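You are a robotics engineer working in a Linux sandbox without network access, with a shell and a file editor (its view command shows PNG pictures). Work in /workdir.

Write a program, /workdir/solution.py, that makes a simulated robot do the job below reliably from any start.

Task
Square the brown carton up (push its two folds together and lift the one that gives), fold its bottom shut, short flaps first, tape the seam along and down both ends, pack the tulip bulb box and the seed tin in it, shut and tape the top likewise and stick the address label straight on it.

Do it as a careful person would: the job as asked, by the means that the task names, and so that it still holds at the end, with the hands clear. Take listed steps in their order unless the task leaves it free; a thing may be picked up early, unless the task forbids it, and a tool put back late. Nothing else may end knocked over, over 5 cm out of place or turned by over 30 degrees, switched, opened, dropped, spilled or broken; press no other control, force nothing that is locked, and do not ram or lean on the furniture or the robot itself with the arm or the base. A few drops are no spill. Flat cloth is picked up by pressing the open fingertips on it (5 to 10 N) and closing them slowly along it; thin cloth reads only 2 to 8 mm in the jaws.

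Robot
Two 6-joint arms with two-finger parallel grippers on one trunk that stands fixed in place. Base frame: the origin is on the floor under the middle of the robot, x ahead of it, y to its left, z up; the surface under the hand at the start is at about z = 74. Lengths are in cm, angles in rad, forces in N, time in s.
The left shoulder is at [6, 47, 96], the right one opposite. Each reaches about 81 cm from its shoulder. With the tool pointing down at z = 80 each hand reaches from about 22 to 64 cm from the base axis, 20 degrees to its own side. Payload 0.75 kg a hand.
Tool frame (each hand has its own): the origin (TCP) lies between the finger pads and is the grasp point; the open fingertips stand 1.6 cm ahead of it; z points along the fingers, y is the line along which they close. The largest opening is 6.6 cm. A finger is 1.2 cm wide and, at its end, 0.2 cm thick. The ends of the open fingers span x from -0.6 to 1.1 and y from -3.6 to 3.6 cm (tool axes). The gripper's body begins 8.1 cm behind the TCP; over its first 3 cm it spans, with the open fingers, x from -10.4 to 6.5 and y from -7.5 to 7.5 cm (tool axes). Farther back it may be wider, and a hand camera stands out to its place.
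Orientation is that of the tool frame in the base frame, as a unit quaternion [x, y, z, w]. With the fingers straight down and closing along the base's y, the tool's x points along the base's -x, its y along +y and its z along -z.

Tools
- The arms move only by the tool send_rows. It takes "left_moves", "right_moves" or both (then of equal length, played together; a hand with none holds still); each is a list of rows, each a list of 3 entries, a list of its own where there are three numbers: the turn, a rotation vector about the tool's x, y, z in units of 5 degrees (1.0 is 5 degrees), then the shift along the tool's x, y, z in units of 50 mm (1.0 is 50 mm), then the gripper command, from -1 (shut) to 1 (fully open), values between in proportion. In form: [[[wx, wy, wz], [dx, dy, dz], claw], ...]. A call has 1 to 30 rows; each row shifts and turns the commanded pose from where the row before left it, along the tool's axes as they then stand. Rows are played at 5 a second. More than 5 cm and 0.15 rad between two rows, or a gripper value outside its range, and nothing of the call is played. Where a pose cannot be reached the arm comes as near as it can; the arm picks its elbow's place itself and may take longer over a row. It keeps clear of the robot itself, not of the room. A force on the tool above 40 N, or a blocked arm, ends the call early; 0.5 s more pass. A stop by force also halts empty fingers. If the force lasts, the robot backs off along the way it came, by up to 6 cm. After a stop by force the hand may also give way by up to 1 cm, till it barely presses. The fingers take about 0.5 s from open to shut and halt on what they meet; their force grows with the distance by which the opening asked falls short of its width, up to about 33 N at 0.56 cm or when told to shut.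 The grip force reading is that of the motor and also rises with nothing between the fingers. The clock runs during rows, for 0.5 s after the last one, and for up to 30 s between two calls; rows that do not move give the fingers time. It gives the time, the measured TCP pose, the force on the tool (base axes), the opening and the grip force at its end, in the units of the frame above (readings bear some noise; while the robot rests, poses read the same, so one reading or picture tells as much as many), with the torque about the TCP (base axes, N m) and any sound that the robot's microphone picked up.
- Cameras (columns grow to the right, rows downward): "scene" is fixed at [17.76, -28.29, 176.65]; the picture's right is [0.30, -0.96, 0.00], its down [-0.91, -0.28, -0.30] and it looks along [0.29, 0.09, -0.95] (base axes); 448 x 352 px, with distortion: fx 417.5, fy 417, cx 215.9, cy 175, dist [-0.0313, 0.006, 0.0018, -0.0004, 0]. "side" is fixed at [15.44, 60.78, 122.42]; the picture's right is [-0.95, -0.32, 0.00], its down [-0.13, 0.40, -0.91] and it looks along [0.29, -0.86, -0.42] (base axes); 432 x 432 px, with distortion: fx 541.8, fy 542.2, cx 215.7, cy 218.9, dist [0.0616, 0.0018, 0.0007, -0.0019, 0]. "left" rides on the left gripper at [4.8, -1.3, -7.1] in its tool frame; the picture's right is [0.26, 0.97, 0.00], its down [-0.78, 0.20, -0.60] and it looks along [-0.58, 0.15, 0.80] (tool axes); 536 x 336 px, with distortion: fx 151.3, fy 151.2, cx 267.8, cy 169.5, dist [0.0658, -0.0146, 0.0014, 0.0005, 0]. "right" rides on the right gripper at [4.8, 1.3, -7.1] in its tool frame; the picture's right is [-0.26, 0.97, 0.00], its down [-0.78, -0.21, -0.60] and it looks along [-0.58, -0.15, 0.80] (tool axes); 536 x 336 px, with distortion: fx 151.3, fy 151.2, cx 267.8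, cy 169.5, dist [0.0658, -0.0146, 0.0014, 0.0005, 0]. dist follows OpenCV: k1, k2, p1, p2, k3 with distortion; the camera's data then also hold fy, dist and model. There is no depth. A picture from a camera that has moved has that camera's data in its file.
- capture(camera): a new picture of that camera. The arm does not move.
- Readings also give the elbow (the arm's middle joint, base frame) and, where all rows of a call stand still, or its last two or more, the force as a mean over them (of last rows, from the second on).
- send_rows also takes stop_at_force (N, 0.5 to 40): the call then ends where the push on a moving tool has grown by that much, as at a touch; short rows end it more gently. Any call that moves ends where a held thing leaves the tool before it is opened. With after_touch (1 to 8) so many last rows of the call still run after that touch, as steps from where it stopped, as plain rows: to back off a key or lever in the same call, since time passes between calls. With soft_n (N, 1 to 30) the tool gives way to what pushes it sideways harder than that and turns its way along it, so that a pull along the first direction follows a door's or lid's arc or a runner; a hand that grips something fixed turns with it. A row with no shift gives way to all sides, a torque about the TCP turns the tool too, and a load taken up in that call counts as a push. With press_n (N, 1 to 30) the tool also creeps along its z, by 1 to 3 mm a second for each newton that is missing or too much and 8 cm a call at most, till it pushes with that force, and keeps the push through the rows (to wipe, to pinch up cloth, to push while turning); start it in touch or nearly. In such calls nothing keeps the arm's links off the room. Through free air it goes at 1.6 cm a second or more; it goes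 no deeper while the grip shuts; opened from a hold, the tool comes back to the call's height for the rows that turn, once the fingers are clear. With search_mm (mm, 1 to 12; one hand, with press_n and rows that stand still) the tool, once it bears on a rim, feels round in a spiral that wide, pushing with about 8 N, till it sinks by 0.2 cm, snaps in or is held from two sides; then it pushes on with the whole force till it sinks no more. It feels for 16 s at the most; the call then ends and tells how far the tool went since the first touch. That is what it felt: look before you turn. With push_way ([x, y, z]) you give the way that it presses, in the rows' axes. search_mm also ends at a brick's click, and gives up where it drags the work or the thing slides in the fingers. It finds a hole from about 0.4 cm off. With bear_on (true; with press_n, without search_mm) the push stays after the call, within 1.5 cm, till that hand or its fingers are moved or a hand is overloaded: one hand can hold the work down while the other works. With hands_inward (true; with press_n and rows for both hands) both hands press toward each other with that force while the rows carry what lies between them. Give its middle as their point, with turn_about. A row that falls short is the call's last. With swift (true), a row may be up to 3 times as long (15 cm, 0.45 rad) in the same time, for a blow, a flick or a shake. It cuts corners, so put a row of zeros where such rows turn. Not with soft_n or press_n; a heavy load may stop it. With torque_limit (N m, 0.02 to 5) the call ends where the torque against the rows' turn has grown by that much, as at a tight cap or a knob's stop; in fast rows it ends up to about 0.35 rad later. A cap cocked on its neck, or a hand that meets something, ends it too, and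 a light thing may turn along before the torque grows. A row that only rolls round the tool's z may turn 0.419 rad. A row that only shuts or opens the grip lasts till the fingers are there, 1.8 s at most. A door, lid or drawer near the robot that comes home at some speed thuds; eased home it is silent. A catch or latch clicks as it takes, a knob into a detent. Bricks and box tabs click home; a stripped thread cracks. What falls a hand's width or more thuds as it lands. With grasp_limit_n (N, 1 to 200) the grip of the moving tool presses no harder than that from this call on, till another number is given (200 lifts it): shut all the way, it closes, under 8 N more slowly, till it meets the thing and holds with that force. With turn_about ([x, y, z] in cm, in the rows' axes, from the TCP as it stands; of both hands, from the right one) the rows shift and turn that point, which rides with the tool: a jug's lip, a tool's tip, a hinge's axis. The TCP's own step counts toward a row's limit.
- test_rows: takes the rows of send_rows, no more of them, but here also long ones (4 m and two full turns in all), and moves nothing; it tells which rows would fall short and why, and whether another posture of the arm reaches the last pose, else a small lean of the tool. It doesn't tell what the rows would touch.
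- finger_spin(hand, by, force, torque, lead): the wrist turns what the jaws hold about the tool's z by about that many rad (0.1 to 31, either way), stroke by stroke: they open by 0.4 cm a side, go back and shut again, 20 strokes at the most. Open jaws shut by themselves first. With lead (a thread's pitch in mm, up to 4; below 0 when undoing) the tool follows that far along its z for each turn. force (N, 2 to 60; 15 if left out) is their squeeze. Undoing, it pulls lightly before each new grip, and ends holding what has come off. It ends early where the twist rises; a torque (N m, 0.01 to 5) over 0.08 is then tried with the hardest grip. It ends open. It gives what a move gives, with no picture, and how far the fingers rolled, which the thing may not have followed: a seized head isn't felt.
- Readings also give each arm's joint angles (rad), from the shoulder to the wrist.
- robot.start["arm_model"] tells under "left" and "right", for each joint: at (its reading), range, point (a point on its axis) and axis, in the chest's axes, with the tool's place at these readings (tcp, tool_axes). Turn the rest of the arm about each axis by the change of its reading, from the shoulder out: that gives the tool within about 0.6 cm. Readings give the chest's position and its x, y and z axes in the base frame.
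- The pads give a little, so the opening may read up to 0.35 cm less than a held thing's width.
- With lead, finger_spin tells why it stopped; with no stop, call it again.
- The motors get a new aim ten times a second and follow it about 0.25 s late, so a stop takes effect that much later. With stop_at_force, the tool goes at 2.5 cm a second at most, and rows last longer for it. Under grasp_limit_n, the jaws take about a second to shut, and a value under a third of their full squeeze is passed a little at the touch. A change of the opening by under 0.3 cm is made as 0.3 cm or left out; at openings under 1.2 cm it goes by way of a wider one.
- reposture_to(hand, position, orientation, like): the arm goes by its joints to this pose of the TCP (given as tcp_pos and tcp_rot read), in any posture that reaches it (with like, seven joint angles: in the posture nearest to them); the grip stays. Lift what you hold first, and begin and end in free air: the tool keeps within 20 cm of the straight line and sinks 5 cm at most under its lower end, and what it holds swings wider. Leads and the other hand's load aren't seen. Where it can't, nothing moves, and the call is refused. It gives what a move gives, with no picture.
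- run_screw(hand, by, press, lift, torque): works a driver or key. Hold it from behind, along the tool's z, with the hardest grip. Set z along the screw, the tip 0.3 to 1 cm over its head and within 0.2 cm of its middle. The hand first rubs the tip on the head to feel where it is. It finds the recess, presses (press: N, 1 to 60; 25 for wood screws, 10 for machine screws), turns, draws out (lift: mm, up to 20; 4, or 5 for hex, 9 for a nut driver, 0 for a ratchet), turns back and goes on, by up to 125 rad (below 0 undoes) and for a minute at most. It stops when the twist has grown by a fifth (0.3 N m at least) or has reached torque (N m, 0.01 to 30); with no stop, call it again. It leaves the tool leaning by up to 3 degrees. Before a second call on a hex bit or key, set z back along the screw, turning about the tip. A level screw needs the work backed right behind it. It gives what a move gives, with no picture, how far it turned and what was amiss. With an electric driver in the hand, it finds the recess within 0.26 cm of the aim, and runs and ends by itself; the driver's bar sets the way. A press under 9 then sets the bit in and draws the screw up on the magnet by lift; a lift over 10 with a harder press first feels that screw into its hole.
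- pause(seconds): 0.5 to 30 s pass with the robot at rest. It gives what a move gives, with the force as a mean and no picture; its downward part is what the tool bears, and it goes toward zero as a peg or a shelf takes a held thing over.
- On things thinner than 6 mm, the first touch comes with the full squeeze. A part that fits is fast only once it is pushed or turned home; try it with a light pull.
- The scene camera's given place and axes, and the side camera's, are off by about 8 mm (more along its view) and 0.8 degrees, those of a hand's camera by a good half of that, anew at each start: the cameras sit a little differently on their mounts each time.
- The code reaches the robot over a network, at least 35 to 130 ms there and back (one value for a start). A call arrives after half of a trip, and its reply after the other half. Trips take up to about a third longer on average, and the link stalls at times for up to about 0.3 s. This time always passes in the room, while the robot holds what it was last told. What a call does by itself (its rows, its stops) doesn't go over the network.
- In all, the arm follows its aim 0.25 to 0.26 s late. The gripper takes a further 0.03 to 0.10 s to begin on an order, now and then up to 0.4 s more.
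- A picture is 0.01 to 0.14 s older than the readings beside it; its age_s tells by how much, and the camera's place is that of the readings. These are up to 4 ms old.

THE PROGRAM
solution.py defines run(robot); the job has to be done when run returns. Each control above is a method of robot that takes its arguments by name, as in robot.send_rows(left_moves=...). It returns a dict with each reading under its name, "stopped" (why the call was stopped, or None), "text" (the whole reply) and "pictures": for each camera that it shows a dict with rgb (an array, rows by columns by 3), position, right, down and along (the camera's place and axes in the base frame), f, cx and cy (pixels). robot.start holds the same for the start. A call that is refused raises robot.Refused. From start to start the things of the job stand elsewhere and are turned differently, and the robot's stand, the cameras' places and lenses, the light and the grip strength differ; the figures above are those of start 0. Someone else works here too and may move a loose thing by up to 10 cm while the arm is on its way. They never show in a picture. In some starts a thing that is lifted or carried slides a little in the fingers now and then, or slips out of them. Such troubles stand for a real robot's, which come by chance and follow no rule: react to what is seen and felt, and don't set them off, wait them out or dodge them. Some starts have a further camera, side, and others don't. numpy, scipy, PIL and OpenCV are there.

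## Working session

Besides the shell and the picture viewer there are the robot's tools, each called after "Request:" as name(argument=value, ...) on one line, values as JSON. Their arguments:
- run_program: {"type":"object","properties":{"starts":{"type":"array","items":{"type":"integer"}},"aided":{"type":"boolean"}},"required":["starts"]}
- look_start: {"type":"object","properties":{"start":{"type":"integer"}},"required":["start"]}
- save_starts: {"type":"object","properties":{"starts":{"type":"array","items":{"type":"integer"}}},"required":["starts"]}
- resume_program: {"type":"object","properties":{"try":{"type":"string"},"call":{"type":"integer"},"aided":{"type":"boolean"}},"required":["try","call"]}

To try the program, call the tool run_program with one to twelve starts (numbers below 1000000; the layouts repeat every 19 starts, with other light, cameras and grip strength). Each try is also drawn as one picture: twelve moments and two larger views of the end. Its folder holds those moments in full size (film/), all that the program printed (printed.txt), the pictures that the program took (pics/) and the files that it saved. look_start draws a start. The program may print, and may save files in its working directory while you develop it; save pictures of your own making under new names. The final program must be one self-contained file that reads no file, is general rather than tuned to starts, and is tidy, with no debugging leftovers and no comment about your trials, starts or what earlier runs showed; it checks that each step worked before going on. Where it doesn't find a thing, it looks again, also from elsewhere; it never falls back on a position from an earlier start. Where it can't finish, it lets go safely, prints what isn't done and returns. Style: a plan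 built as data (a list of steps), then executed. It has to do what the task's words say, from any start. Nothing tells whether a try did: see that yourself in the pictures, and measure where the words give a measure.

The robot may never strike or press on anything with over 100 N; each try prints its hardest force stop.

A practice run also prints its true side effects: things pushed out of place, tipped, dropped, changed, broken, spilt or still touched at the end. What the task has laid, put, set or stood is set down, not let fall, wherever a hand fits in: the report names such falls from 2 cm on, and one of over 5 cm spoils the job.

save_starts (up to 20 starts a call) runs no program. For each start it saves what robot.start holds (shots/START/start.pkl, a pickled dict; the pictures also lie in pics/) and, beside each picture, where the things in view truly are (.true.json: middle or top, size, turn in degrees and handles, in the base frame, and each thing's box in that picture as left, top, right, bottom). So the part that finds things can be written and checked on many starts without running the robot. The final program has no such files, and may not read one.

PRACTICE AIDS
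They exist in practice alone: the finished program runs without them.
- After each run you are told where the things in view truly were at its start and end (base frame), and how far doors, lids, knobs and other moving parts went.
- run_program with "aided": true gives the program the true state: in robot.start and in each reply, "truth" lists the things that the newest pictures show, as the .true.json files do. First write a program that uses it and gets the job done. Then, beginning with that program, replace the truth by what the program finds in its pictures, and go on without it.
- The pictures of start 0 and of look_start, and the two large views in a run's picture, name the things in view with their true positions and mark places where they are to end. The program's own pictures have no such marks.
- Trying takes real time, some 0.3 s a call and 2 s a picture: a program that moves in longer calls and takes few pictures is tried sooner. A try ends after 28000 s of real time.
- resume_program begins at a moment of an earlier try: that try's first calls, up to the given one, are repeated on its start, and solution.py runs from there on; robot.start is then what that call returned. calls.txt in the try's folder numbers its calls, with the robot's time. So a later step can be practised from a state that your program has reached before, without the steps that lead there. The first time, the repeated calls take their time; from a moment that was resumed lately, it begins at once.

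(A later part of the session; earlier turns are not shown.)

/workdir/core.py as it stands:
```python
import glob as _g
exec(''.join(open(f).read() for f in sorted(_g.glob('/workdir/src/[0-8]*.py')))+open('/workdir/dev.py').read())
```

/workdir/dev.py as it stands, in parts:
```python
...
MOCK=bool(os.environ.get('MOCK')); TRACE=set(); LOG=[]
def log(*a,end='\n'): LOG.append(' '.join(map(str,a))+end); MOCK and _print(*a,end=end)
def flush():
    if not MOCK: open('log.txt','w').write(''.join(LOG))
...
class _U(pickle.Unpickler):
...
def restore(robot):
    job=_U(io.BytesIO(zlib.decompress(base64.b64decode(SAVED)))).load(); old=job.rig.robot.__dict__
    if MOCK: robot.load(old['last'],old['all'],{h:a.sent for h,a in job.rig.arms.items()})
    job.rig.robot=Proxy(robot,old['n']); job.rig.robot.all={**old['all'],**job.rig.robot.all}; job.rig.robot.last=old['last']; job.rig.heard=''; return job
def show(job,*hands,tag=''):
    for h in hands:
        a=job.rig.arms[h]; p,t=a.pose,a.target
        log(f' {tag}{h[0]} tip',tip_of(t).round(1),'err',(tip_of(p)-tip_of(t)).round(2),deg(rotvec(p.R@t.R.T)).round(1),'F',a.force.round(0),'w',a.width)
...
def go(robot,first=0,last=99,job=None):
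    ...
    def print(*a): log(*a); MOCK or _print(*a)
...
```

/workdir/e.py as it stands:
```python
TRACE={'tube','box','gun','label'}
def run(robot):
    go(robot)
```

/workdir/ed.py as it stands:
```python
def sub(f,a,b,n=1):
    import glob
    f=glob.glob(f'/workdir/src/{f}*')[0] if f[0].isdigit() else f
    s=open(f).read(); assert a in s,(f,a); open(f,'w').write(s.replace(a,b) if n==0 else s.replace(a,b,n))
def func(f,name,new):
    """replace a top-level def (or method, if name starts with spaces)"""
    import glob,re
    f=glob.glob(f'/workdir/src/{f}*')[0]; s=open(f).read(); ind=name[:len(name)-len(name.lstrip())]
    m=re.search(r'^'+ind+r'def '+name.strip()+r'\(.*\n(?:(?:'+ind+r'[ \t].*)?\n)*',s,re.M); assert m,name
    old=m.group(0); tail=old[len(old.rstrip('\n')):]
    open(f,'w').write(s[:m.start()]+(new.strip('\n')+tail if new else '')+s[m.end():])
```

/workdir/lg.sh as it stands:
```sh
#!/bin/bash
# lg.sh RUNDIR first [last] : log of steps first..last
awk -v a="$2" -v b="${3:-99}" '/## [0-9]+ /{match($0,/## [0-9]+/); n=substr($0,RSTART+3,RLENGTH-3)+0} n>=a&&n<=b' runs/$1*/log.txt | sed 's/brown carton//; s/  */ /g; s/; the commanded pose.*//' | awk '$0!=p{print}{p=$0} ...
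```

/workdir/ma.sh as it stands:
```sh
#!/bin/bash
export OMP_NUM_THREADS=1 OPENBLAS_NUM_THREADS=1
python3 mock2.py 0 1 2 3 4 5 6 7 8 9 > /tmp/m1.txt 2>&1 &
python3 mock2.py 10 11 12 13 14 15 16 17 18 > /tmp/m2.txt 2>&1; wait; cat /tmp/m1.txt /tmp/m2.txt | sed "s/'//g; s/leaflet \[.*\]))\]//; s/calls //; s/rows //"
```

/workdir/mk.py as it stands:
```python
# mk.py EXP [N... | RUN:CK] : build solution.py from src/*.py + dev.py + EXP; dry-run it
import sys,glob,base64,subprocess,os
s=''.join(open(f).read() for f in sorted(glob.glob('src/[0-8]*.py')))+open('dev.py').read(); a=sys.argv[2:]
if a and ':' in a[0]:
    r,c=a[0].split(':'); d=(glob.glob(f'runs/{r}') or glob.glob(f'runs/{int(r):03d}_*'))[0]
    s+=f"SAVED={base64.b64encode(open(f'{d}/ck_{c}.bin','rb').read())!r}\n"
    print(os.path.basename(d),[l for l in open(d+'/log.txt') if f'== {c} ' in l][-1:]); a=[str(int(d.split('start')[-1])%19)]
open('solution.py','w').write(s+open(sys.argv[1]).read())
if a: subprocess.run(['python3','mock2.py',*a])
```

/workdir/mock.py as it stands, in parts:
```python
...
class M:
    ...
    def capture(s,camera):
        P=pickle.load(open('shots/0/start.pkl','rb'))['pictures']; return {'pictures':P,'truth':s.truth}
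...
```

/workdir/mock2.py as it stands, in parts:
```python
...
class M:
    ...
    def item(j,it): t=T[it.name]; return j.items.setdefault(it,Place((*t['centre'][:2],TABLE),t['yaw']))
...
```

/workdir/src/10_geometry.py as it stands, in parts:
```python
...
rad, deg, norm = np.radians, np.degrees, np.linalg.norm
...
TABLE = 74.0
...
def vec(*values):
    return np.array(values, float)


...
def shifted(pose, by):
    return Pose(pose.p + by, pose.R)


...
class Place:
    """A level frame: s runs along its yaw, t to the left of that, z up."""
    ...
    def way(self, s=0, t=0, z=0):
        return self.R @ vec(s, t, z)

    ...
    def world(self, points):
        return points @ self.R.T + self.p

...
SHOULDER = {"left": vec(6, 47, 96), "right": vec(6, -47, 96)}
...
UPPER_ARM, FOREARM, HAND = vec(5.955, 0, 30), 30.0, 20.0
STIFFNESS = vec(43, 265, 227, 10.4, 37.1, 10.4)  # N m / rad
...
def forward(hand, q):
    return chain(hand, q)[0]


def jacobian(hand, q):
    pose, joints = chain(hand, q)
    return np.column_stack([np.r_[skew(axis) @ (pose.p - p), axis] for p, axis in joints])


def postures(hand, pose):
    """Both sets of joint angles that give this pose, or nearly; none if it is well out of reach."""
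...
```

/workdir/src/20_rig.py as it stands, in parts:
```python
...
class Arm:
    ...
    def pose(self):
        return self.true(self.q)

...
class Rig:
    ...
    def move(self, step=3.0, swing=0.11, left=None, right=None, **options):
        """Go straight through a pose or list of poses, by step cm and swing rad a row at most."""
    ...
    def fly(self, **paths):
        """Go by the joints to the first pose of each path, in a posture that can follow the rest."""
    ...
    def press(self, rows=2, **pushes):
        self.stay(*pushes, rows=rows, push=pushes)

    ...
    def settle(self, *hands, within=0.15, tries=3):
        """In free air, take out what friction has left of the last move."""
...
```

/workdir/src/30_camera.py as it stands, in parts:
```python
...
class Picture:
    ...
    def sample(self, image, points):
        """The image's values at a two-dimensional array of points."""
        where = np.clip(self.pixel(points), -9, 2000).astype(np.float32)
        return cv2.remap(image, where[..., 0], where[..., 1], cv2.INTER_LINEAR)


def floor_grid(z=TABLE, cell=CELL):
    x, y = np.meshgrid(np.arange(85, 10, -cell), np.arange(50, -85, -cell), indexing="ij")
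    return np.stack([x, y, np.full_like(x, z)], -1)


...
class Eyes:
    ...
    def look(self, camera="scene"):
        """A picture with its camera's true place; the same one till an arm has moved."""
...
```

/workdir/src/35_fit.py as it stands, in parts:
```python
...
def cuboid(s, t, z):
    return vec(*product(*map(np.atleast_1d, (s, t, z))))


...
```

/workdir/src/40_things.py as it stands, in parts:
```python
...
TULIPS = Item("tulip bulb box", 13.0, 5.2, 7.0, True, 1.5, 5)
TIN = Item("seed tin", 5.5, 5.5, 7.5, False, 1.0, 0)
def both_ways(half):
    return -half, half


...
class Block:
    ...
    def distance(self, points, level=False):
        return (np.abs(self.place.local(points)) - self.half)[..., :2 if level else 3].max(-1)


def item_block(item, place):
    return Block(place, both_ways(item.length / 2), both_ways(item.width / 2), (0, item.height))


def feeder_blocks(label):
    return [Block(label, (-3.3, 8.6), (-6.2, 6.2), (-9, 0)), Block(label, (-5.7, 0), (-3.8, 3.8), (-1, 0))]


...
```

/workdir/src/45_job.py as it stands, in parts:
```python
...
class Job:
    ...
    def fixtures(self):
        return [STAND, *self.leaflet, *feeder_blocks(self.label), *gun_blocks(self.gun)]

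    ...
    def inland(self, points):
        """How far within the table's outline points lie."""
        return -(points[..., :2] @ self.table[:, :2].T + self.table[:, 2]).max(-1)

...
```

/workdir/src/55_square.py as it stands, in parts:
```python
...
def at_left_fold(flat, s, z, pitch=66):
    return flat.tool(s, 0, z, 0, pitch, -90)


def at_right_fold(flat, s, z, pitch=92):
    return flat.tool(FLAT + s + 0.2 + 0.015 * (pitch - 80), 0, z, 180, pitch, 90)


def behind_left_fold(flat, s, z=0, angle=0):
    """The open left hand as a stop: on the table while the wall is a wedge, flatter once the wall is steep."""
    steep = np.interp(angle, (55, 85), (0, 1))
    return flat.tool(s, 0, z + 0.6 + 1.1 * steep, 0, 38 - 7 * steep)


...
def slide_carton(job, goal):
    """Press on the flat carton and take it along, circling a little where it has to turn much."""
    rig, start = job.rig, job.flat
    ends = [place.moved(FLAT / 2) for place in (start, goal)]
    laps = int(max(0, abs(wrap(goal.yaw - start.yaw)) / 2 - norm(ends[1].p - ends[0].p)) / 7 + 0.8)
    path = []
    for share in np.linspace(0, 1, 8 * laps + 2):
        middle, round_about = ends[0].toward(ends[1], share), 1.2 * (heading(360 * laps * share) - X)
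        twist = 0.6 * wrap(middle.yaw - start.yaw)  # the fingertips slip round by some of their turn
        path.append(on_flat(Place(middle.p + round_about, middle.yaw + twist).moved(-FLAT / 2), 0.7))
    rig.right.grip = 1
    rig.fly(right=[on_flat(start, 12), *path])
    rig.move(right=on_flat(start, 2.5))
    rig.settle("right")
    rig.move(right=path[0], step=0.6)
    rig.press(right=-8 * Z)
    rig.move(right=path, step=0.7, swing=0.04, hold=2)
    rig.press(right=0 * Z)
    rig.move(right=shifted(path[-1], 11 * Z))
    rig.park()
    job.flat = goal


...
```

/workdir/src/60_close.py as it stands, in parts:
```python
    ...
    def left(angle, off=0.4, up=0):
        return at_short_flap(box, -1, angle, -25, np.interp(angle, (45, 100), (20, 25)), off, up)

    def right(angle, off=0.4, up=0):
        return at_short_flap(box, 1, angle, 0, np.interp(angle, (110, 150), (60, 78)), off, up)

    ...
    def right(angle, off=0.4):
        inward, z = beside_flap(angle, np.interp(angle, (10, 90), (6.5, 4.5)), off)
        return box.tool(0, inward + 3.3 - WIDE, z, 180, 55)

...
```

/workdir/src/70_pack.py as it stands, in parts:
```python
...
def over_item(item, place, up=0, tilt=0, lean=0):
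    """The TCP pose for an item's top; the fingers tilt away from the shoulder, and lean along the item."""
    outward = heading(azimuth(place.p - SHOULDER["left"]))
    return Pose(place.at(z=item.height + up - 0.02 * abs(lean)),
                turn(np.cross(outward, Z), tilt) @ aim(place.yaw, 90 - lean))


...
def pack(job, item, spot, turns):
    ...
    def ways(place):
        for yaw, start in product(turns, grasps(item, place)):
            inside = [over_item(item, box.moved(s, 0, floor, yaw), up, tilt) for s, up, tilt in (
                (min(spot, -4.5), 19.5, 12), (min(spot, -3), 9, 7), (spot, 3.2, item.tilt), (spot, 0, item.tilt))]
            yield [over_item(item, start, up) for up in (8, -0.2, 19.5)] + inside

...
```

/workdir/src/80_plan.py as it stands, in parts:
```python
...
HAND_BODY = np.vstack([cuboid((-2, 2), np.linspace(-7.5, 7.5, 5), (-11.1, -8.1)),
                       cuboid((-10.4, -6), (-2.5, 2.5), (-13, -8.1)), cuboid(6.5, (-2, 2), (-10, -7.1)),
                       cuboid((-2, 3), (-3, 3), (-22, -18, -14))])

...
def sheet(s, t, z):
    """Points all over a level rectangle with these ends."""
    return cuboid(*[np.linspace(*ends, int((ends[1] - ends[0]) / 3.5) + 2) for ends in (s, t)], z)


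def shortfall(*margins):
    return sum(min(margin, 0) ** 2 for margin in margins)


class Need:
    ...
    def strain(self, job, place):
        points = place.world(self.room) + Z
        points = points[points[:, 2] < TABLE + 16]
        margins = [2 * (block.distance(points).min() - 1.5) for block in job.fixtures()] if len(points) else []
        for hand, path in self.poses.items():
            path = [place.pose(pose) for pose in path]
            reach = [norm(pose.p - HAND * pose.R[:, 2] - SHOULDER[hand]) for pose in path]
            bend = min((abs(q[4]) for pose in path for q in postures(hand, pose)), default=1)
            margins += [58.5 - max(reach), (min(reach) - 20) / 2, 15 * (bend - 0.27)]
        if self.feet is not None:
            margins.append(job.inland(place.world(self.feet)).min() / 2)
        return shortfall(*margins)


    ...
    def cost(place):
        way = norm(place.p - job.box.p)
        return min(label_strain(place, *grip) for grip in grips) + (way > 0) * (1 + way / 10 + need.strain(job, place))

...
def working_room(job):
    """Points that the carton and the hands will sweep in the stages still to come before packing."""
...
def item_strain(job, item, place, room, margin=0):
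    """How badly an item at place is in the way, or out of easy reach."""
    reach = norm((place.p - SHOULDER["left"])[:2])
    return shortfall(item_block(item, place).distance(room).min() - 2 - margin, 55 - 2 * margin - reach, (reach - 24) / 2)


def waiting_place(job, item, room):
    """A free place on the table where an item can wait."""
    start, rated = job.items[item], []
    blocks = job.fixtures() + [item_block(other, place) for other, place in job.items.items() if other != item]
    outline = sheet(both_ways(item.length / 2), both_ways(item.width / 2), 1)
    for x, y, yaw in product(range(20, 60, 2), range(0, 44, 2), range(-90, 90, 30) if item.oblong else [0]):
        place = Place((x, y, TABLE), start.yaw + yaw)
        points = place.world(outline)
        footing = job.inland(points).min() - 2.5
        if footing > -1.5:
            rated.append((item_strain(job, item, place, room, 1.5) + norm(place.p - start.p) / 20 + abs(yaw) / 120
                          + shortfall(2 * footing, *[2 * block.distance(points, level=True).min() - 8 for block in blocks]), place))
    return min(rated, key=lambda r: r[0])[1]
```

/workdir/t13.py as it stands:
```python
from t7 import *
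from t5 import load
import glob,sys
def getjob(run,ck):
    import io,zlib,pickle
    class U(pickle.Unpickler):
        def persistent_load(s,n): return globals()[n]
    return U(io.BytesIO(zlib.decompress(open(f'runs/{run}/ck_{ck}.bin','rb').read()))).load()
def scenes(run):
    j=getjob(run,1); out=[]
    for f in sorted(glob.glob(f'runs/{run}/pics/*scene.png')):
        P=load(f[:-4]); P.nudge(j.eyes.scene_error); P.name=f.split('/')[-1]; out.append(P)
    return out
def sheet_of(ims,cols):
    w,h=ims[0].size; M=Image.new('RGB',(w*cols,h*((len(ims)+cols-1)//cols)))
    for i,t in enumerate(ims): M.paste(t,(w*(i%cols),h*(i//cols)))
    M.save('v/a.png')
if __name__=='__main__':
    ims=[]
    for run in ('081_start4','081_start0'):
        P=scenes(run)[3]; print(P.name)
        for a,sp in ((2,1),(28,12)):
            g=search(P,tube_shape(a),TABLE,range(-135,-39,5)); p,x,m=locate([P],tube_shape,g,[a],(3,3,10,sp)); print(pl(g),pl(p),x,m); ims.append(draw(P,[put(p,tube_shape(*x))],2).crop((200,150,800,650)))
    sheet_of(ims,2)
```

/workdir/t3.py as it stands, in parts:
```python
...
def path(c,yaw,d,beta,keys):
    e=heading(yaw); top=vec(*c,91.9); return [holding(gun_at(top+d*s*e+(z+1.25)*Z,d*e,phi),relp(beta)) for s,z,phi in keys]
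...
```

```bash
cd /workdir; cat > /tmp/p.py <<'E'
import sys; sys.path.insert(0,'/workdir')
from ed import *
sub('80','''        margins = [2 * (block.distance(points).min() - 1.5) for block in job.fixtures()] if len(points) else []
''','''        gaps = vec(*[block.distance(points).min(initial=9) for block in job.fixtures()])
        margins = [*2 * (gaps - 1.5), *5 * (gaps - 0.9)]
''')
E
python3 /tmp/p.py; cat > e2.py <<'E'
def run(robot):
    job=go(robot,0,4)
    from PIL import Image,ImageDraw
    P=job.eyes.look(); g=floor_grid(); im=Image.fromarray(P.sample(P.rgb,g)).resize((1080,600)); d=ImageDraw.Draw(im)
    px=lambda p:((50-p[1])*8,(85-p[0])*8)
    for p in working_room(job):
        x,y=px(p); d.ellipse((x-1.5,y-1.5,x+1.5,y+1.5),fill=(255,0,0) if p[2]<82 else (255,255,0) if p[2]<83.5 else (0,255,255))
    for it,p in job.items.items():
        c=p.world(cuboid(both_ways(it.length/2),both_ways(it.width/2),0))[[0,1,3,2]]; d.polygon([px(q) for q in c],outline=(255,0,255))
    for p in g[np.abs(job.inland(g))<0.1]: d.point(px(p),fill=(255,255,255))
    im.crop((100,100,640,600)).save(f'/tmp/w{len(os.listdir("/tmp/ww"))}.png'); open(f'/tmp/ww/{len(os.listdir("/tmp/ww"))}','w')
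E
rm -rf /tmp/ww; mkdir /tmp/ww; python3 mk.py e2.py 11 14 | cut -c1-150; python3 -c "
from t13 import *
sheet_of([Image.open(f'/tmp/w{i}.png') for i in range(2)],2)"
```

```text
11 calls 86 rows 416 5s {'2.carry l feeder': 0.3} Trouble with 'stand the seed tin out of the way': the seed tin is still in the way Trouble with 'sta
14 calls 86 rows 420 5s {} Trouble with 'stand the seed tin out of the way': the seed tin is still in the way Trouble with 'stand the seed tin out of 
```

View /workdir/v/a.png

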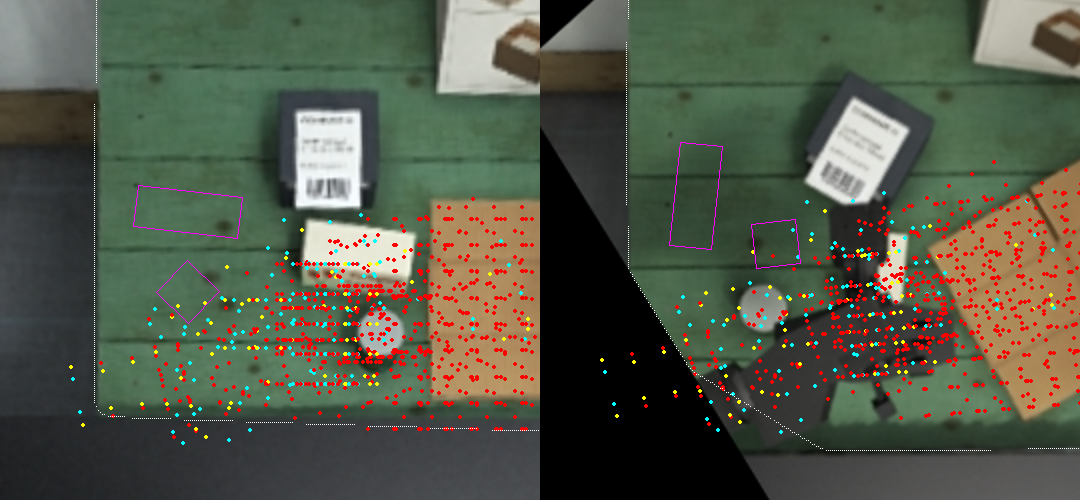

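```bash
cd /workdir; cat > /tmp/p.py <<'E'
import sys; sys.path.insert(0,'/workdir')
from ed import *
sub('80','55 - 2 * margin - reach','57 - margin - reach')
func('80','waiting_place','''
def footprint(item, place):
    return place.world(sheet(both_ways(item.length / 2), both_ways(item.width / 2), 1))


def crowding(points, blocks):
    return shortfall(*[2 * (block.distance(points, level=True).min() - 3) for block in blocks])


def waiting_places(job, item, room, blocks):
    """The best free places on the table for an item, each with its cost."""
    start, rated = job.items[item], []
    for x, y, yaw in product(range(20, 60, 2), range(0, 44, 2), range(-90, 90, 30) if item.oblong else [0]):
        place = Place((x, y, TABLE), start.yaw * item.oblong + yaw)
        points = footprint(item, place)
        footing = job.inland(points).min() - 2
        if footing > -1:
            rated.append((item_strain(job, item, place, room, 1) + item_strain(job, item, place, room, 4) / 20
                          + norm(place.p - start.p) / 20 + abs(yaw) / 120 + shortfall(2 * footing) + crowding(points, blocks), place))
    return sorted(rated, key=lambda r: r[0])[:60]


def waiting_place(job, item, room):
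    """Where an item can wait, leaving a place for the other one if that has to move as well."""
    other = TIN if item == TULIPS else TULIPS
    ours = waiting_places(job, item, room, [*job.fixtures(), item_block(other, job.items[other])])
    moves = item_strain(job, other, job.items[other], room) > 0.1
    theirs = [(cost, footprint(other, place)) for cost, place in waiting_places(job, other, room, job.fixtures())] if moves else []
    return min(ours, key=lambda r: r[0] + min(
        (cost + crowding(points, [item_block(item, r[1])]) for cost, points in theirs), default=0))[1]
''')
sub('70','''[over_item(item, start, up) for up in (8, -0.2, 19.5)] + inside''','''[over_item(item, start, *stage) for stage in ((8, 0), (-0.2, 0), (8, 2), (19.5, 12))] + inside''')
E
python3 /tmp/p.py; python3 mk.py e.py;  ./ma.sh | cut -c1-300 | sed 's/7.stand_carton r stand: 0\..,\? \?//'
```

```text
0 406 3109 13s {}
1 407 3034 12s {}
2 395 2907 12s {5.crack_carton l feeder: -0.5, 11.go l stand: -0.7, 11.turn_over l stand: -0.1, 17.shift_carton l stand: -0.5}
3 409 3020 12s {16.lay_tape r room: 0.0}
4 382 2845 12s {11.go r gun: 0.3}
5 407 2998 13s {18.take_label l box: 0.4}
6 393 2889 12s {15.fold_far_flap l feeder: 0.4, 15.fold_near_flap l feeder: 0.4, 15.shift_hold l feeder: 0.4, 18.take_label l box: 0.7}
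7 394 2927 12s {15.fold_far_flap l feeder: 0.4, 15.fold_near_flap l feeder: 0.4, 15.shift_hold l feeder: 0.4}
8 394 2880 12s {18.take_label l box: 0.1}
9 393 2910 12s {}
10 394 2910 13s {18.take_label l stand: 0.1}
11 409 3023 12s {2.carry l feeder: 0.3, 11.go l stand: -0.7, 11.turn_over l stand: -0.1, 17.shift_carton l stand: -0.5}
12 393 2906 12s {15.fold_far_flap l feeder: 0.4, 15.fold_near_flap l feeder: 0.4, 15.shift_hold l feeder: 0.4}
13 409 3000 12s {5.crack_carton l feeder: -0.5, 6.overbend_carton l feeder: 0.7, 6.overbend_carton l room: 0.01, 11.go l stand: -0.7, 11.turn_over l stand: -0.1, 17.shift_carton l stand: -0.5, 18.take_label l stand: 0.7}
14 392 2946 12s {18.take_label l box: 0.4}
15 392 2960 13s {5.crack_carton l feeder: 0.4}
16 393 2948 12s {}
17 372 3011 12s {3.carry l stand: -0.0, 11.go l stand: -1.9, 11.go l feeder: 0.3, 11.turn_over l stand: -1.3, 11.turn_over l feeder: 0.6, 15.pin_short_flaps l feeder: -0.0, 16.roll r leaflet: -1.2, 18.take_label l stand: -2.9} Trouble with stick the label on: the left hand cannot reach [38.  1. 97.]
18 394 2984 12s {}
```

```bash
cd /workdir; cat > /tmp/p.py <<'E'
import sys; sys.path.insert(0,'/workdir')
from ed import *
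sub('80','cuboid((-10.4, -6), (-2.5, 2.5), (-13, -8.1)), cuboid(6.5, (-2, 2), (-10, -7.1)),\n                       ','cuboid((-10.4, -6), (-2.5, 0, 2.5), (-13, -10.5, -8.1)),\n                       cuboid(6.5, (-2, 2), (-10, -7.1)), ')
sub('40','(-3.8, 3.8), (-1, 0))','(-3.8, 3.8), (-3, 0))')
E
python3 /tmp/p.py; python3 mk.py e.py 2 13 | cut -c1-300
```

```text
2 calls 395 rows 2907 12s {'5.crack_carton l feeder': -0.5, '7.stand_carton r stand': 0.2, '11.go l stand': -0.7, '11.turn_over l stand': -0.1, '17.shift_carton l stand': -0.5}
13 calls 409 rows 3000 13s {'5.crack_carton l feeder': -0.5, '6.overbend_carton l feeder': 0.7, '6.overbend_carton l room': 0.01, '11.go l stand': -0.7, '11.turn_over l stand': -0.1, '17.shift_carton l stand': -0.5, '18.take_label l stand': 0.7}
```

Request:
run_program(starts=[0,7], aided=true)

```text
start 0: the program ran to its end; ended at 222 s after 144 calls; force stops 0; side effects: none; picture: runs/085_start0/film.png
truly, at the start (base frame, cm): brown carton middle [43.0, -22.6, 74.2], turned -95.0 degrees; tulip bulb box middle [40.0, 0.0, 77.5], turned 1.0 degrees; brown carton inside top [38.6, -22.2, 81.8], turned -95.0 degrees; seed tin middle [44.1, 11.4, 77.7], turned -57.0 degrees; address label middle [60.1, -1.1, 81.5], turned -90.0 degrees; brown carton back wall middle [41.8, -37.5, 75.1], turned to 178.0 degrees (shut 90.0, open 0.0); brown carton back bottom flap middle [32.9, -36.8, 75.1], turned to 0.0 degrees (shut 90.0, open 0.0); brown carton back top flap middle [50.7, -38.2, 75.1], turned to 0.0 degrees (shut 90.0, open 0.0); brown carton left bottom flap middle [34.8, -18.9, 74.8], turned to 0.0 degrees (shut 90.0, open 0.0); label feeder middle [62.7, -1.1, 77.7], turned -90.0 degrees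; brown carton front bottom flap middle [34.2, -21.8, 74.2], turned to 0.0 degrees (shut 90.0, open 0.0); brown carton left wall middle [43.3, -19.6, 74.8], turned to 2.0 degrees (shut 90.0, open 0.0); brown carton front top flap middle [51.9, -23.3, 74.2], turned to 0.0 degrees (shut 90.0, open 0.0); brown carton left top flap middle [51.7, -20.3, 74.8], turned to 0.0 degrees (shut 90.0, open 0.0); red tape gun middle [49.5, -60.9, 76.9], turned -7.0 degrees
truly, at the end (base frame, cm): tulip bulb box middle [48.3, 25.5, 77.5], turned 1.0 degrees; brown carton inside top [35.1, -23.0, 81.8], turned -101.0 degrees; seed tin middle [51.7, 15.7, 77.7], turned -56.0 degrees; address label middle [60.1, -1.1, 81.5], turned -90.0 degrees; brown carton right bottom flap middle [27.8, -39.9, 74.4], turned to 0.1 degrees (shut 90.0, open 0.0); brown carton back bottom flap middle [28.0, -36.9, 75.1], turned to 0.2 degrees (shut 90.0, open 0.0); brown carton back wall middle [36.7, -38.6, 75.1], turned to 178.0 degrees (shut 90.0, open 0.0)
truly, parts that move: brown carton back wall turns from 90 (shut) to 0 (open) degrees: 178 at the start, 169.2 to 178 on the way, 178 at the end; brown carton back bottom flap turns from 90 (shut) to 0 (open) degrees: 0 at the start, 0 to 0.2 on the way, 0.2 at the end; brown carton back top flap turns from 90 (shut) to 0 (open) degrees: 0 at the start, 0 to 0.1 on the way, 0.1 at the end; brown carton left bottom flap turns from 90 (shut) to 0 (open) degrees: 0 at the start, 0 to 0.1 on the way, 0.1 at the end; brown carton front bottom flap turns from 90 (shut) to 0 (open) degrees: 0 at the start, 0 to 0.3 on the way, 0.2 at the end; brown carton left wall turns from 90 (shut) to 0 (open) degrees: 2 at the start, 2 to 10.8 on the way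, 2 at the end; brown carton front top flap turns from 90 (shut) to 0 (open) degrees: 0 at the start, 0 to 0.4 on the way, 0.3 at the end; brown carton left top flap turns from 90 (shut) to 0 (open) degrees: 0 at the start, 0 to 0.1 on the way, 0.1 at the end
Trouble with 'push the folds together and lift one': stopped in row 3 (left hand): the arm was blocked; the commanded pose is now the measured one
Trouble with 'push the folds together and lift one': the left hand cannot work at [ 42. -10.  85.]
Trouble with 'push the folds together and lift one': the left hand cannot work at [ 42. -10.  85.]
Trouble with 'push the folds together and lift one': the left hand cannot work at [ 42. -10.  85.]
GAVE UP at 5

start 7: the program ran to its end; ended at 279 s after 167 calls; force stops 2, the hardest at 48 N; side effects: none; picture: runs/085_start7/film.png
truly, at the start (base frame, cm): brown carton middle [35.8, -10.6, 74.2], turned -88.0 degrees; tulip bulb box middle [29.3, 10.2, 77.5], turned 1.0 degrees; brown carton inside top [31.4, -10.8, 81.8], turned -88.0 degrees; seed tin middle [27.2, 18.5, 77.7], turned -98.0 degrees; address label middle [48.2, 11.4, 81.5], turned -112.0 degrees; label feeder middle [50.6, 10.4, 77.7], turned -112.0 degrees; brown carton left wall middle [35.7, -7.6, 74.8], turned to 2.0 degrees (shut 90.0, open 0.0); brown carton left bottom flap middle [27.2, -7.9, 74.8], turned to 0.0 degrees (shut 90.0, open 0.0); brown carton front bottom flap middle [26.9, -10.9, 74.2], turned to 0.0 degrees (shut 90.0, open 0.0); brown carton left top flap middle [44.2, -7.2, 74.8], turned to 0.0 degrees (shut 90.0, open 0.0); brown carton front top flap middle [44.7, -10.2, 74.2], turned to 0.0 degrees (shut 90.0, open 0.0); brown carton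 back wall middle [36.4, -25.6, 75.1], turned to 178.0 degrees (shut 90.0, open 0.0); brown carton back bottom flap middle [27.5, -25.9, 75.1], turned to 0.0 degrees (shut 90.0, open 0.0); brown carton back top flap middle [45.3, -25.2, 75.1], turned to 0.0 degrees (shut 90.0, open 0.0); leaflet middle [71.6, -12.0, 87.3], turned -90.0 degrees
truly, at the end (base frame, cm): brown carton middle [34.9, -7.9, 74.2], turned -82.0 degrees; tulip bulb box middle [47.7, 26.2, 77.5], turned 1.0 degrees; brown carton inside top [30.4, -8.5, 81.8], turned -82.0 degrees; seed tin middle [33.9, 30.3, 77.7], turned -96.0 degrees; address label middle [48.2, 11.4, 81.5], turned -112.0 degrees; red tape gun middle [35.7, -49.0, 76.9], turned 19.0 degrees
truly, parts that move: brown carton left wall turns from 90 (shut) to 0 (open) degrees: 2 at the start, 2 to 70.8 on the way, 22.2 at the end; brown carton left bottom flap turns from 90 (shut) to 0 (open) degrees: 0 at the start, 0 to 0 on the way, 0 at the end; brown carton front bottom flap turns from 90 (shut) to 0 (open) degrees: 0 at the start, 0 to 0.3 on the way, 0.3 at the end; brown carton left top flap turns from 90 (shut) to 0 (open) degrees: 0 at the start, 0 to 0 on the way, 0 at the end; brown carton front top flap turns from 90 (shut) to 0 (open) degrees: 0 at the start, 0 to 0.1 on the way, 0.1 at the end; brown carton back wall turns from 90 (shut) to 0 (open) degrees: 178 at the start, 109.2 to 178 on the way, 157.8 at the end; brown carton back bottom flap turns from 90 (shut) to 0 (open) degrees: 0 at the start, 0 to 0 on the way, 0 at the end; brown carton back top flap turns from 90 (shut) to 0 (open) degrees: 0 at the start, 0 to 0 on the way, 0 at the end
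Trouble with 'slide the flat carton to where there is room': the flat carton did not come along
Trouble with 'square the carton up': stopped in row 2 (left hand): the force on the tool passed its limit at 40 N (the readings are from after the stop); the commanded pose is now the measured one
Trouble with 'square the carton up': stopped in row 2 (left hand): the force on the tool passed its limit at 48 N (the readings are from after the stop); the commanded pose is now the measured one
GAVE UP at 6
```

```bash
cd /workdir; ./lg.sh 085_start0 5 | head -12; ./lg.sh 085_start7 4; tail -32 runs/085_start7/calls.txt | head -12| cut -c1-150
```

```text
## 5 push the folds together and lift one
 see lying carton (40.8,-10.2,-94) [2.5] m=0.98 #113 | 
 [ 122 ["stopped in row 9 (left hand): the force on the tool changed by as much as was asked
 [ 124 ["stopped in row 8 (right hand): the force on the tool changed by as much as was asked
 floor 0.1 -0.0
 l tip [41. -9.4 74.1] err [1.03 0.42 0.11] [-0.9 0.5 0.8] F [-1. 29. 2.] w 0.0
 r tip [ 38. -46.3 74.1] err [0.73 0.93 0.31] [ 2.7 -1.1 -3.4] F [ -0. -26. -1.] w 0.0
 [ 128 ['stopped in row 3 (left hand): the arm was blocked
Trouble with 'push the folds together and lift one': stopped in row 3 (left hand): the arm was blocked
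 see lying carton (41.8,-12.8,-100) [2.4] m=0.95 #133 | 
Trouble with 'push the folds together and lift one': the left hand cannot work at [ 42. -10. 85.]
 see lying carton (41.8,-12.8,-100) [2.3] m=0.95 #137 | 
## 4 slide the flat carton to where there is room
 see lying carton (35.8,0.1,-88) [1.1] m=0.97 #89 | front err [0.4 0.1] 0.4
 see lying carton (33.4,1.2,-83) [1.2] m=0.96 #101 | front err [0.4 0. ] 0.3
Trouble with 'slide the flat carton to where there is room': the flat carton did not come along
 see lying carton (33.4,1.2,-83) [1.2] m=0.98 #105 | front err [0.4 0. ] 0.4
 see lying carton (33.3,1.3,-82) [1.2] m=0.96 #117 | front err [0.4 0. ] 0.5
== 5 call 117 t 190
## 5 push the folds together and lift one
 see lying carton (33.3,1.3,-82) [1.2] m=0.96 #117 | front err [0.4 0. ] 0.5
 [ 125 ["stopped in row 7 (left hand): the force on the tool changed by as much as was asked
 [ 127 ["stopped in row 9 (right hand): the force on the tool changed by as much as was asked
 floor -0.1 -0.2
 l tip [33. 2.6 73.9] err [0.8 0.34 0.08] [-0.5 -0.1 0.6] F [-2. 25. 3.] w 0.0
 r tip [ 38. -34.2 73.9] err [0.26 0.92 0.51] [ 2.7 0.1 -3.4] F [ 0. -27. 2.] w 0.0
 l tip [33. 2.6 73.9] err [0.86 0.42 0.04] [-0.5 -0. 0.9] F [-2. 24. 0.] w 0.0
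 r tip [ 38. -34.1 75.8] err [0.45 1.22 0.76] [ 3.2 -0.5 -4. ] F [ 8. -23. 0.] w 0.0
 l tip [33.1 2.6 73.9] err [0.79 0.27 0. ] [-0.7 -0.4 1.4] F [ 1. 7. -1.] w 0.0
 r tip [ 37.7 -31.8 82.2] err [0.05 1.58 1.04] [ 3.2 -0.4 -2.1] F [ 1. -6. 0.] w 0.0
 l tip [33.1 2.6 73.9] err [ 0.05 -0.27 0.09] [-0.3 -0.7 -0.3] F [ 3. -2. -4.] w 0.0
 r tip [ 36.7 -24.5 87.8] err [-0.14 1.12 1.26] [ 2.4 -0.6 -0.9] F [-3. -4. 1.] w 0.0
 see lying carton (33.7,2.5,-84) [20.3] m=0.97 #140 | front err [0.4 0.1] 0.8
== 6 call 140 t 232
## 6 square the carton up
 see lying carton (33.7,2.5,-84) [20.3] m=0.97 #140 | front err [0.4 0.1] 0.8
 [ 148 ['stopped in row 2 (left hand): the force on the tool passed its limit at 40 N (the readings are from after the stop)
Trouble with 'square the carton up': stopped in row 2 (left hand): the force on the tool passed its limit at 40 N (the readings are from after the stop)
 see lying carton (33.7,2.5,-84) [18.4] m=0.97 #154 | front err [0.4 0.1] 0.8
 [ 162 ['stopped in row 2 (left hand): the force on the tool passed its limit at 48 N (the readings are from after the stop)
Trouble with 'square the carton up': stopped in row 2 (left hand): the force on the tool passed its limit at 48 N (the readings are from after the stop)
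GAVE UP at 6
136 225.8 s send_rows
137 227.7 s send_rows
138 230.3 s send_rows
139 231.5 s send_rows
140 231.5 s capture
141 233.1 s send_rows
142 236.4 s reposture_to
143 239.0 s send_rows
144 240.8 s send_rows
145 241.9 s send_rows
146 242.9 s send_rows
147 243.9 s send_rows
```

```bash
cd /workdir; cat > /tmp/p.py <<'E'
import sys; sys.path.insert(0,'/workdir')
from ed import *
sub('55','''    rig.press(right=0 * Z)
    rig.move(right=shifted(path[-1], 11 * Z))''','''    for _ in range(2):
        lag = (path[-1].p - rig.right.pose.p) * (1, 1, 0)
        rig.move(right=shifted(rig.right.target, lag), step=0.7, hold=1)
    rig.move(right=path[-1])
    rig.press(right=0 * Z)
    rig.move(right=shifted(path[-1], 11 * Z))''')
E
python3 /tmp/p.py; cat > e1.py <<'E'
TRACE={'tube'}
def run(robot):
    job=restore(robot)
    if MOCK: robot.job=job
    rig=job.rig; flat,first=job.flat,job.angle; along=flat.way(1)
    rig.left.grip = rig.right.grip = 1
    rig.fly(left=[behind_left_fold(flat, -3, 7, 90), behind_left_fold(flat, -2, 0, first), behind_left_fold(flat, 0, 0, 100)])
    rig.move(left=behind_left_fold(flat, -1.8, 3, first))
    rig.settle('left', within=0.25)
    try:
      for z in (3,2.5,2,1.5,1.2,0.9,0.6,0.3,0):
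        rig.move(left=behind_left_fold(flat, -1.5, z, first), step=0.8); show(job,'left'); log('      ',rig.left.q.round(2),deg(rig.left.q-rig.left.goal).round(1),job.rig.robot.last['left_moment'])
    except Trouble as e: log(e); show(job,'left')
    for c in robot.start['pictures']:
        if c!='right': job.rig.robot.capture(camera=c)
    flush()
E
python3 mk.py e1.py 085_start7:6 | tail -1 | cut -c1-200
```

```text
085_start7 ['== 6 call 140 t 232\n']
```

Request:
resume_program(try="085_start7", call=140, aided=true)

```text
start 7: the program ran to its end; ended at 246 s after 14 calls; force stops 0; side effects: none; picture: runs/086_start7/film.png
truly, at the start (base frame, cm): brown carton middle [35.8, -10.6, 74.2], turned -88.0 degrees; tulip bulb box middle [29.3, 10.2, 77.5], turned 1.0 degrees; brown carton inside top [31.4, -10.8, 81.8], turned -88.0 degrees; seed tin middle [27.2, 18.5, 77.7], turned -98.0 degrees; address label middle [48.2, 11.4, 81.5], turned -112.0 degrees; label feeder middle [50.6, 10.4, 77.7], turned -112.0 degrees; brown carton left wall middle [35.7, -7.6, 74.8], turned to 2.0 degrees (shut 90.0, open 0.0); brown carton left bottom flap middle [27.2, -7.9, 74.8], turned to 0.0 degrees (shut 90.0, open 0.0); brown carton front bottom flap middle [26.9, -10.9, 74.2], turned to 0.0 degrees (shut 90.0, open 0.0); brown carton left top flap middle [44.2, -7.2, 74.8], turned to 0.0 degrees (shut 90.0, open 0.0); brown carton front top flap middle [44.7, -10.2, 74.2], turned to 0.0 degrees (shut 90.0, open 0.0); brown carton back wall middle [36.4, -25.6, 75.1], turned to 178.0 degrees (shut 90.0, open 0.0); brown carton back bottom flap middle [27.5, -25.9, 75.1], turned to 0.0 degrees (shut 90.0, open 0.0); brown carton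 back top flap middle [45.3, -25.2, 75.1], turned to 0.0 degrees (shut 90.0, open 0.0); leaflet middle [71.6, -12.0, 87.3], turned -90.0 degrees
truly, at the end (base frame, cm): brown carton middle [34.4, -8.2, 74.2], turned -85.0 degrees; tulip bulb box middle [47.7, 26.2, 77.5], turned 1.0 degrees; brown carton inside top [30.0, -8.6, 81.8], turned -85.0 degrees; seed tin middle [33.9, 30.3, 77.7], turned -96.0 degrees; address label middle [48.2, 11.4, 81.5], turned -112.0 degrees; brown carton left wall middle [34.1, -4.6, 77.4], turned to 22.2 degrees (shut 90.0, open 0.0); brown carton left bottom flap middle [25.6, -5.4, 77.4], turned to 0.0 degrees (shut 90.0, open 0.0); brown carton left top flap middle [42.5, -3.8, 77.4], turned to 0.0 degrees (shut 90.0, open 0.0); brown carton front bottom flap middle [25.6, -9.0, 74.2], turned to 0.3 degrees (shut 90.0, open 0.0); brown carton front top flap middle [43.3, -7.4, 74.2], turned to 0.1 degrees (shut 90.0, open 0.0); label feeder middle [50.6, 10.4, 77.7], turned -112.0 degrees; brown carton back wall middle [35.7, -22.0, 80.2], turned to 157.8 degrees (shut 90.0, open 0.0); brown carton back bottom flap middle [26.9, -22.9, 80.2], turned to 0.0 degrees (shut 90.0, open 0.0); brown carton back top flap middle [44.5, -21.2, 80.2], turned to 0.0 degrees (shut 90.0, open 0.0); brown carton right wall middle [36.0, -25.7, 77.0], turned to 22.2 degrees (shut 90.0, open 0.0); brown carton right bottom flap middle [27.6, -26.4, 77.0], turned to -0.0 degrees (shut 90.0, open 0.0)
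truly, parts that move: brown carton left wall turns from 90 (shut) to 0 (open) degrees: 2 at the start, 2 to 70.8 on the way, 22.2 at the end; brown carton left bottom flap turns from 90 (shut) to 0 (open) degrees: 0 at the start, 0 to 0 on the way, 0 at the end; brown carton front bottom flap turns from 90 (shut) to 0 (open) degrees: 0 at the start, 0 to 0.3 on the way, 0.3 at the end; brown carton left top flap turns from 90 (shut) to 0 (open) degrees: 0 at the start, 0 to 0 on the way, 0 at the end; brown carton front top flap turns from 90 (shut) to 0 (open) degrees: 0 at the start, 0 to 0.1 on the way, 0.1 at the end; brown carton back wall turns from 90 (shut) to 0 (open) degrees: 178 at the start, 109.2 to 178 on the way, 157.8 at the end; brown carton back bottom flap turns from 90 (shut) to 0 (open) degrees: 0 at the start, 0 to 0 on the way, 0 at the end; brown carton back top flap turns from 90 (shut) to 0 (open) degrees: 0 at the start, 0 to 0 on the way, 0 at the end
```

```bash
cd /workdir; cut -c1-130 runs/086_start7/log.txt | sed 's/  */ /g'; ls runs/086_start7/pics | grep png
```

```text
 l tip [33.6 4. 77.6] err [ 0.17 -0.06 -0.09] [ 0.1 -0.6 -0.4] F [-2. 2. 3.] w 6.6
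 [-0.82 0.62 2.01 1.22 -0.57 -0.57] [ 0.1 0.3 -0.4 0.2 0.1 0.5] [-0.05, 0.03, -0.1]
 l tip [33.6 4. 77.1] err [ 0.18 -0.21 0.09] [ 0.1 -0.3 -0.1] F [-2. 3. 3.] w 6.6
 [-0.83 0.63 2. 1.21 -0.57 -0.56] [-0.1 0.1 -0.6 0.5 0.4 -0.3] [-0.04, 0.07, -0.12]
 l tip [33.6 4. 76.6] err [ 0.23 -0.2 0.08] [-0.2 -0.6 0.1] F [-1. 3. 2.] w 6.6
 [-0.83 0.65 2. 1.18 -0.58 -0.53] [-0.1 0.1 -0.4 -0.6 0.2 0.7] [0.11, -0.03, 0.01]
 l tip [33.6 4. 76.1] err [ 0.25 -0.18 -0.02] [-0. -0.5 0.2] F [-2. 3. 3.] w 6.6
 [-0.83 0.66 2. 1.16 -0.58 -0.51] [-0.1 0.2 -0.5 -0.5 0.3 0.6] [0.1, -0.05, 0.0]
 l tip [33.6 4. 75.8] err [ 0.2 -0.15 0.02] [-0. -0.5 0.1] F [-3. 2. 3.] w 6.6
 [-0.83 0.67 2. 1.15 -0.58 -0.5 ] [-0.1 0.1 -0.3 -0.5 0.2 0.6] [0.1, -0.06, 0.02]
 l tip [33.6 4. 75.5] err [ 0.19 -0.09 -0.02] [ 0. -0.5 0.2] F [-2. 3. 3.] w 6.6
 [-0.83 0.68 2. 1.14 -0.59 -0.49] [-0.1 0.1 -0.2 -0.8 0.3 0.8] [0.14, -0.03, -0.01]
 l tip [33.6 4. 75.2] err [ 0.17 -0.2 0.03] [-0.1 -0.4 -0.1] F [-2. 2. 3.] w 6.6
 [-0.83 0.69 1.99 1.14 -0.59 -0.48] [-0.1 0.2 -0.5 -0.2 0.2 0.3] [0.08, -0.04, 0.08]
 l tip [33.6 4. 74.9] err [-0.03 -0.2 -0.07] [-0. 0.1 -0.3] F [-3. 3. 4.] w 6.6
 [-0.83 0.7 1.99 1.15 -0.6 -0.49] [-0.1 0.3 -0.5 0.6 -0.1 -0.5] [0.11, -0.03, 0.0]
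 l tip [33.6 4. 74.6] err [ 0.03 -0.23 -0. ] [-0.1 -0. -0.3] F [-3. 3. 4.] w 6.6
 [-0.83 0.71 1.99 1.14 -0.6 -0.48] [-0.1 0.2 -0.6 0.6 0. -0.5] [0.13, -0.13, 0.05]
170_scene.png
185_scene.png
```

```bash
cd /workdir; grep -l "blocked" runs/*/*.txt | head -20; grep -h -B3 "blocked" runs/0[0-7]*/printed.txt | cut -c1-170 | head -30; sed -n '122,130p' runs/085_start0/calls.txt | cut -c1-200
```

```text
runs/005_start4/printed.txt
runs/018_start4/printed.txt
runs/035_start4/printed.txt
runs/043_start4/printed.txt
runs/052_start4/printed.txt
runs/085_start0/log.txt
runs/085_start0/printed.txt
    backB=0 backT=0 backW=178 frontB=0 frontT=0 leftB=0 leftT=0 leftW=2 rightB=-0 rightT=0 rightW=2 [] [32.6, -8.5, 82.9]
r t 19.0 cmd [ 34.6 -31.5  82.7] err [ 1.14 -3.79 -0.66] [-1.1 -0.3 -4.8] F [-0.7, -26.6, 1.1] w 0.0  
    backB=0 backT=0 backW=178 frontB=0 frontT=0 leftB=0 leftT=0 leftW=2 rightB=-0 rightT=0 rightW=2 [] [32.8, -7.7, 83.7]
r t 20.3 cmd [ 34.8 -29.1  85.3] err [ 1.52 -5.87 -1.99] [-1.4 -0.8 -5.6] F [1.7, -1.9, 2.0] w 0.0 stopped in row 4 (right hand): the arm was blocked (hand on something o
    backB=0 backT=0 backW=178 frontB=0 frontT=0 leftB=0 leftT=0 leftW=2 rightB=-0 rightT=0 rightW=2 [] [33.0, -7.3, 84.0]
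r t 22.8 cmd [ 35.2 -25.1  87.6] err [ 2.1  -7.99 -2.23] [-2.7 -0.5 -7.1] F [1.9, -0.4, 0.4] w 0.0 stopped in row 10 (right hand): the arm was blocked (hand on something 
    backB=0 backT=0 backW=178 frontB=0 frontT=0 leftB=0 leftT=0 leftW=2 rightB=-0 rightT=0 rightW=2 [] [34.0, -5.4, 84.5]
r t 25.4 cmd [ 35.7 -20.5  88.5] err [  2.85 -10.58  -1.61] [-3.3 -1.  -8.4] F [2.0, -0.6, 0.7] w 0.0 stopped in row 10 (right hand): the arm was blocked (hand on somethi
    backB=0 backT=0 backW=178 frontB=0 frontT=0 leftB=0 leftT=0 leftW=2 rightB=-0 rightT=0 rightW=2 [] [35.3, -3.5, 84.7]
r t 27.8 cmd [ 36.2 -15.9  87.6] err [  3.76 -13.54  -0.9 ] [ -4.   -1.5 -10.4] F [3.0, 1.3, -1.5] w 0.0 stopped in row 10 (right hand): the arm was blocked (hand on some
    backB=0 backT=0 backW=178 frontB=0 frontT=0 leftB=0 leftT=0 leftW=2 rightB=-0 rightT=0 rightW=2 [] [36.7, -2.0, 84.7]
r t 30.6 cmd [ 35.7 -20.5  88.5] err [ 3.37 -7.31 -0.86] [-3.1 -1.4 -7.3] F [0.8, 0.2, 1.1] w 0.0 stopped in row 11 (right hand): the arm was blocked (hand on something o
--
l t 242.6 cmd [ 35.4 -17.2  84.2] err [1.18 0.33 2.21] [-1.3 -0.7  0.9] F [-11.0, 29.0, 8.5] w 6.54  
r t 242.6 cmd [ 38.3 -39.2  84.2] err [ 1.51 -2.99  0.51] [ 0.5 -0.9 -5.6] F [7.5, -21.6, -3.6] w 6.58  
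    leftW=87.6 c=[ 39.4 -29.7  81.9] yaw=-82 ez=0.00 a=[0.99 0.14 0.  ]
l t 244.8 cmd [ 35.4 -17.2  94.2] err [ 0.61  0.75 -8.65] [5.1 3.2 0.9] F [-0.9, 0.6, 1.2] w 6.58 stopped in row 8 (left hand): the arm was blocked; the commanded pose  
r t 244.8 cmd [ 38.3 -39.2  94.2] err [ 0.74 -1.13 -0.62] [ 0.5 -1.1 -2.3] F [-1.7, -0.3, 1.9] w 6.6 stopped in row 8 (left hand): the arm was blocked; the commanded pose
--
 l tip [37.6 -6.2 74.7] err [1.46 0.33 0.58] [-0.7 -0.6  1.6] F [-6. 12. -3.] w 0.0
 r tip [ 35.8 -27.2  88.1] err [0.67 0.16 1.34] [ 1.6 -1.6 -1.5] F [ 2. -6.  5.] w 6.6
     leftW=76 c=[ 37.3 -17.9  83.2] yaw=-96 ez=0.03 a=[ 0.99 -0.11  0.06]
FAIL Stopped('stopped in row 9 (left hand): the arm was blocked (hand on something outside); the commanded pose is now the measured one') [676, 279] rig.move(left=[l(4,2,
--
 l tip [ 41.7 -11.   96.3] err [6.53 4.4  0.81] [ 0.7 -2.4  5.3] F [10. 13.  5.] w 0.0
 r tip [ 34.7 -15.7  96.3] err [ 0.04 -0.79  0.74] [ 0.1 -0.2  0.1] F [-17. -18.  16.] w 0.0
     backB=5 backT=10 frontB=4 frontT=-9 leftB=54 leftW=89 rightB=65 c=[ 41.3 -11.4  86.6] yaw=-43 ez=0.00 a=[ 0.  0. -1.]
  [ 157 ['stops so far: 1', 'stopped in row 4 (left hand): the arm was blocked (hand on something outside); the commanded pose is now the measured one'] ]
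FAIL Stopped('stopped in row 4 (left hand): the arm was blocked (hand on something outside); the commanded pose is now the measured one') [674, 279] rig.move(step=1,**bot
--
122 193.7 s send_rows
123 194.6 s send_rows
124 196.7 s send_rows
125 198.7 s send_rows
126 200.5 s send_rows
127 202.0 s send_rows
128 203.1 s send_rows
129 204.7 s send_rows
130 207.1 s send_rows
```

```bash
cd /workdir; cat > /tmp/q.py <<'E'
import sys; sys.path.insert(0,'/workdir')
from core import *
def ff(h,P,F):
    q=postures(h,P)[0]; J=jacobian(h,q); g=J.T@np.r_[F,0,0,0]/100/STIFFNESS; return (forward(h,q+g).p-P.p).round(1),deg(g).round(1),round(norm(P.p-HAND*P.R[:,2]-SHOULDER[h]),1)
for x,y,yaw in ((40.8,-10,-94),(33,1,-82),(38,1,-96),(44,-4,-90),(42,-2,-103),(32,-14,-90)):
    f=Place((x,y,74),yaw); print(x,y,yaw,ff('left',at_left_fold(f,-.3,0),f.way(11,0,-10)),ff('right',at_right_fold(f,-.3,0),f.way(-13)))
E
python3 /tmp/q.py | sed 's/array//g; s/np.float64//g; s/  */ /g'
```

```text
40.8 -10 -94 (([-6.7, -3.7, -0.9]), ([-5.7, 1.1, 0.4, -4.2, -1.3, -0. ]), (59.7)) (([0. , 4.4, 0.1]), ([ 5.6, -0.1, -0.2, 7.3, -0.6, 0. ]), (32.3))
33 1 -82 (([-2.2, -1.7, -0.3]), ([-3. , 0.7, -0.3, -2.1, -1.2, 0. ]), (45.1)) (([-1.4, 4.8, 0.2]), ([ 5.8, -0.1, -0.3, 7.6, -1.1, -0. ]), (34.3))
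38 1 -96 (([-4.8, -3.3, -0.5]), ([-5.4, 0.9, 0. , -3.8, -0.7, 0. ]), (49.6)) (([-0.2, 3.8, 0.3]), ([ 4.6, -0.3, -0.7, 6. , -2.1, -0. ]), (30.7))
44 -4 -90 (([-5.7, -4. , -0.7]), ([-5.6, 1. , 0.2, -4.1, -1.1, -0. ]), (56.6)) (([-1. , 6.3, 0.2]), ([ 6.6, -0.1, -0.3, 8.7, -0.9, -0. ]), (38.6))
42 -2 -103 (([-6.8, -4.6, -0.6]), ([-6.8, 1. , 0.3, -4.9, -0.6, 0. ]), (55.4)) (([0.3, 3.5, 0.4]), ([ 4.3, -0.3, -0.8, 5.6, -2.3, -0. ]), (29.6))
32 -14 -90 (([-4.6, -1.9, -0.9]), ([-3.8, 1. , 0.2, -2.8, -1.5, 0. ]), (58.1)) (([-0. , 2.8, -0.1]), ([4.5, 0.1, 0.2, 5.7, 0.1, 0. ]), (26.2))
```

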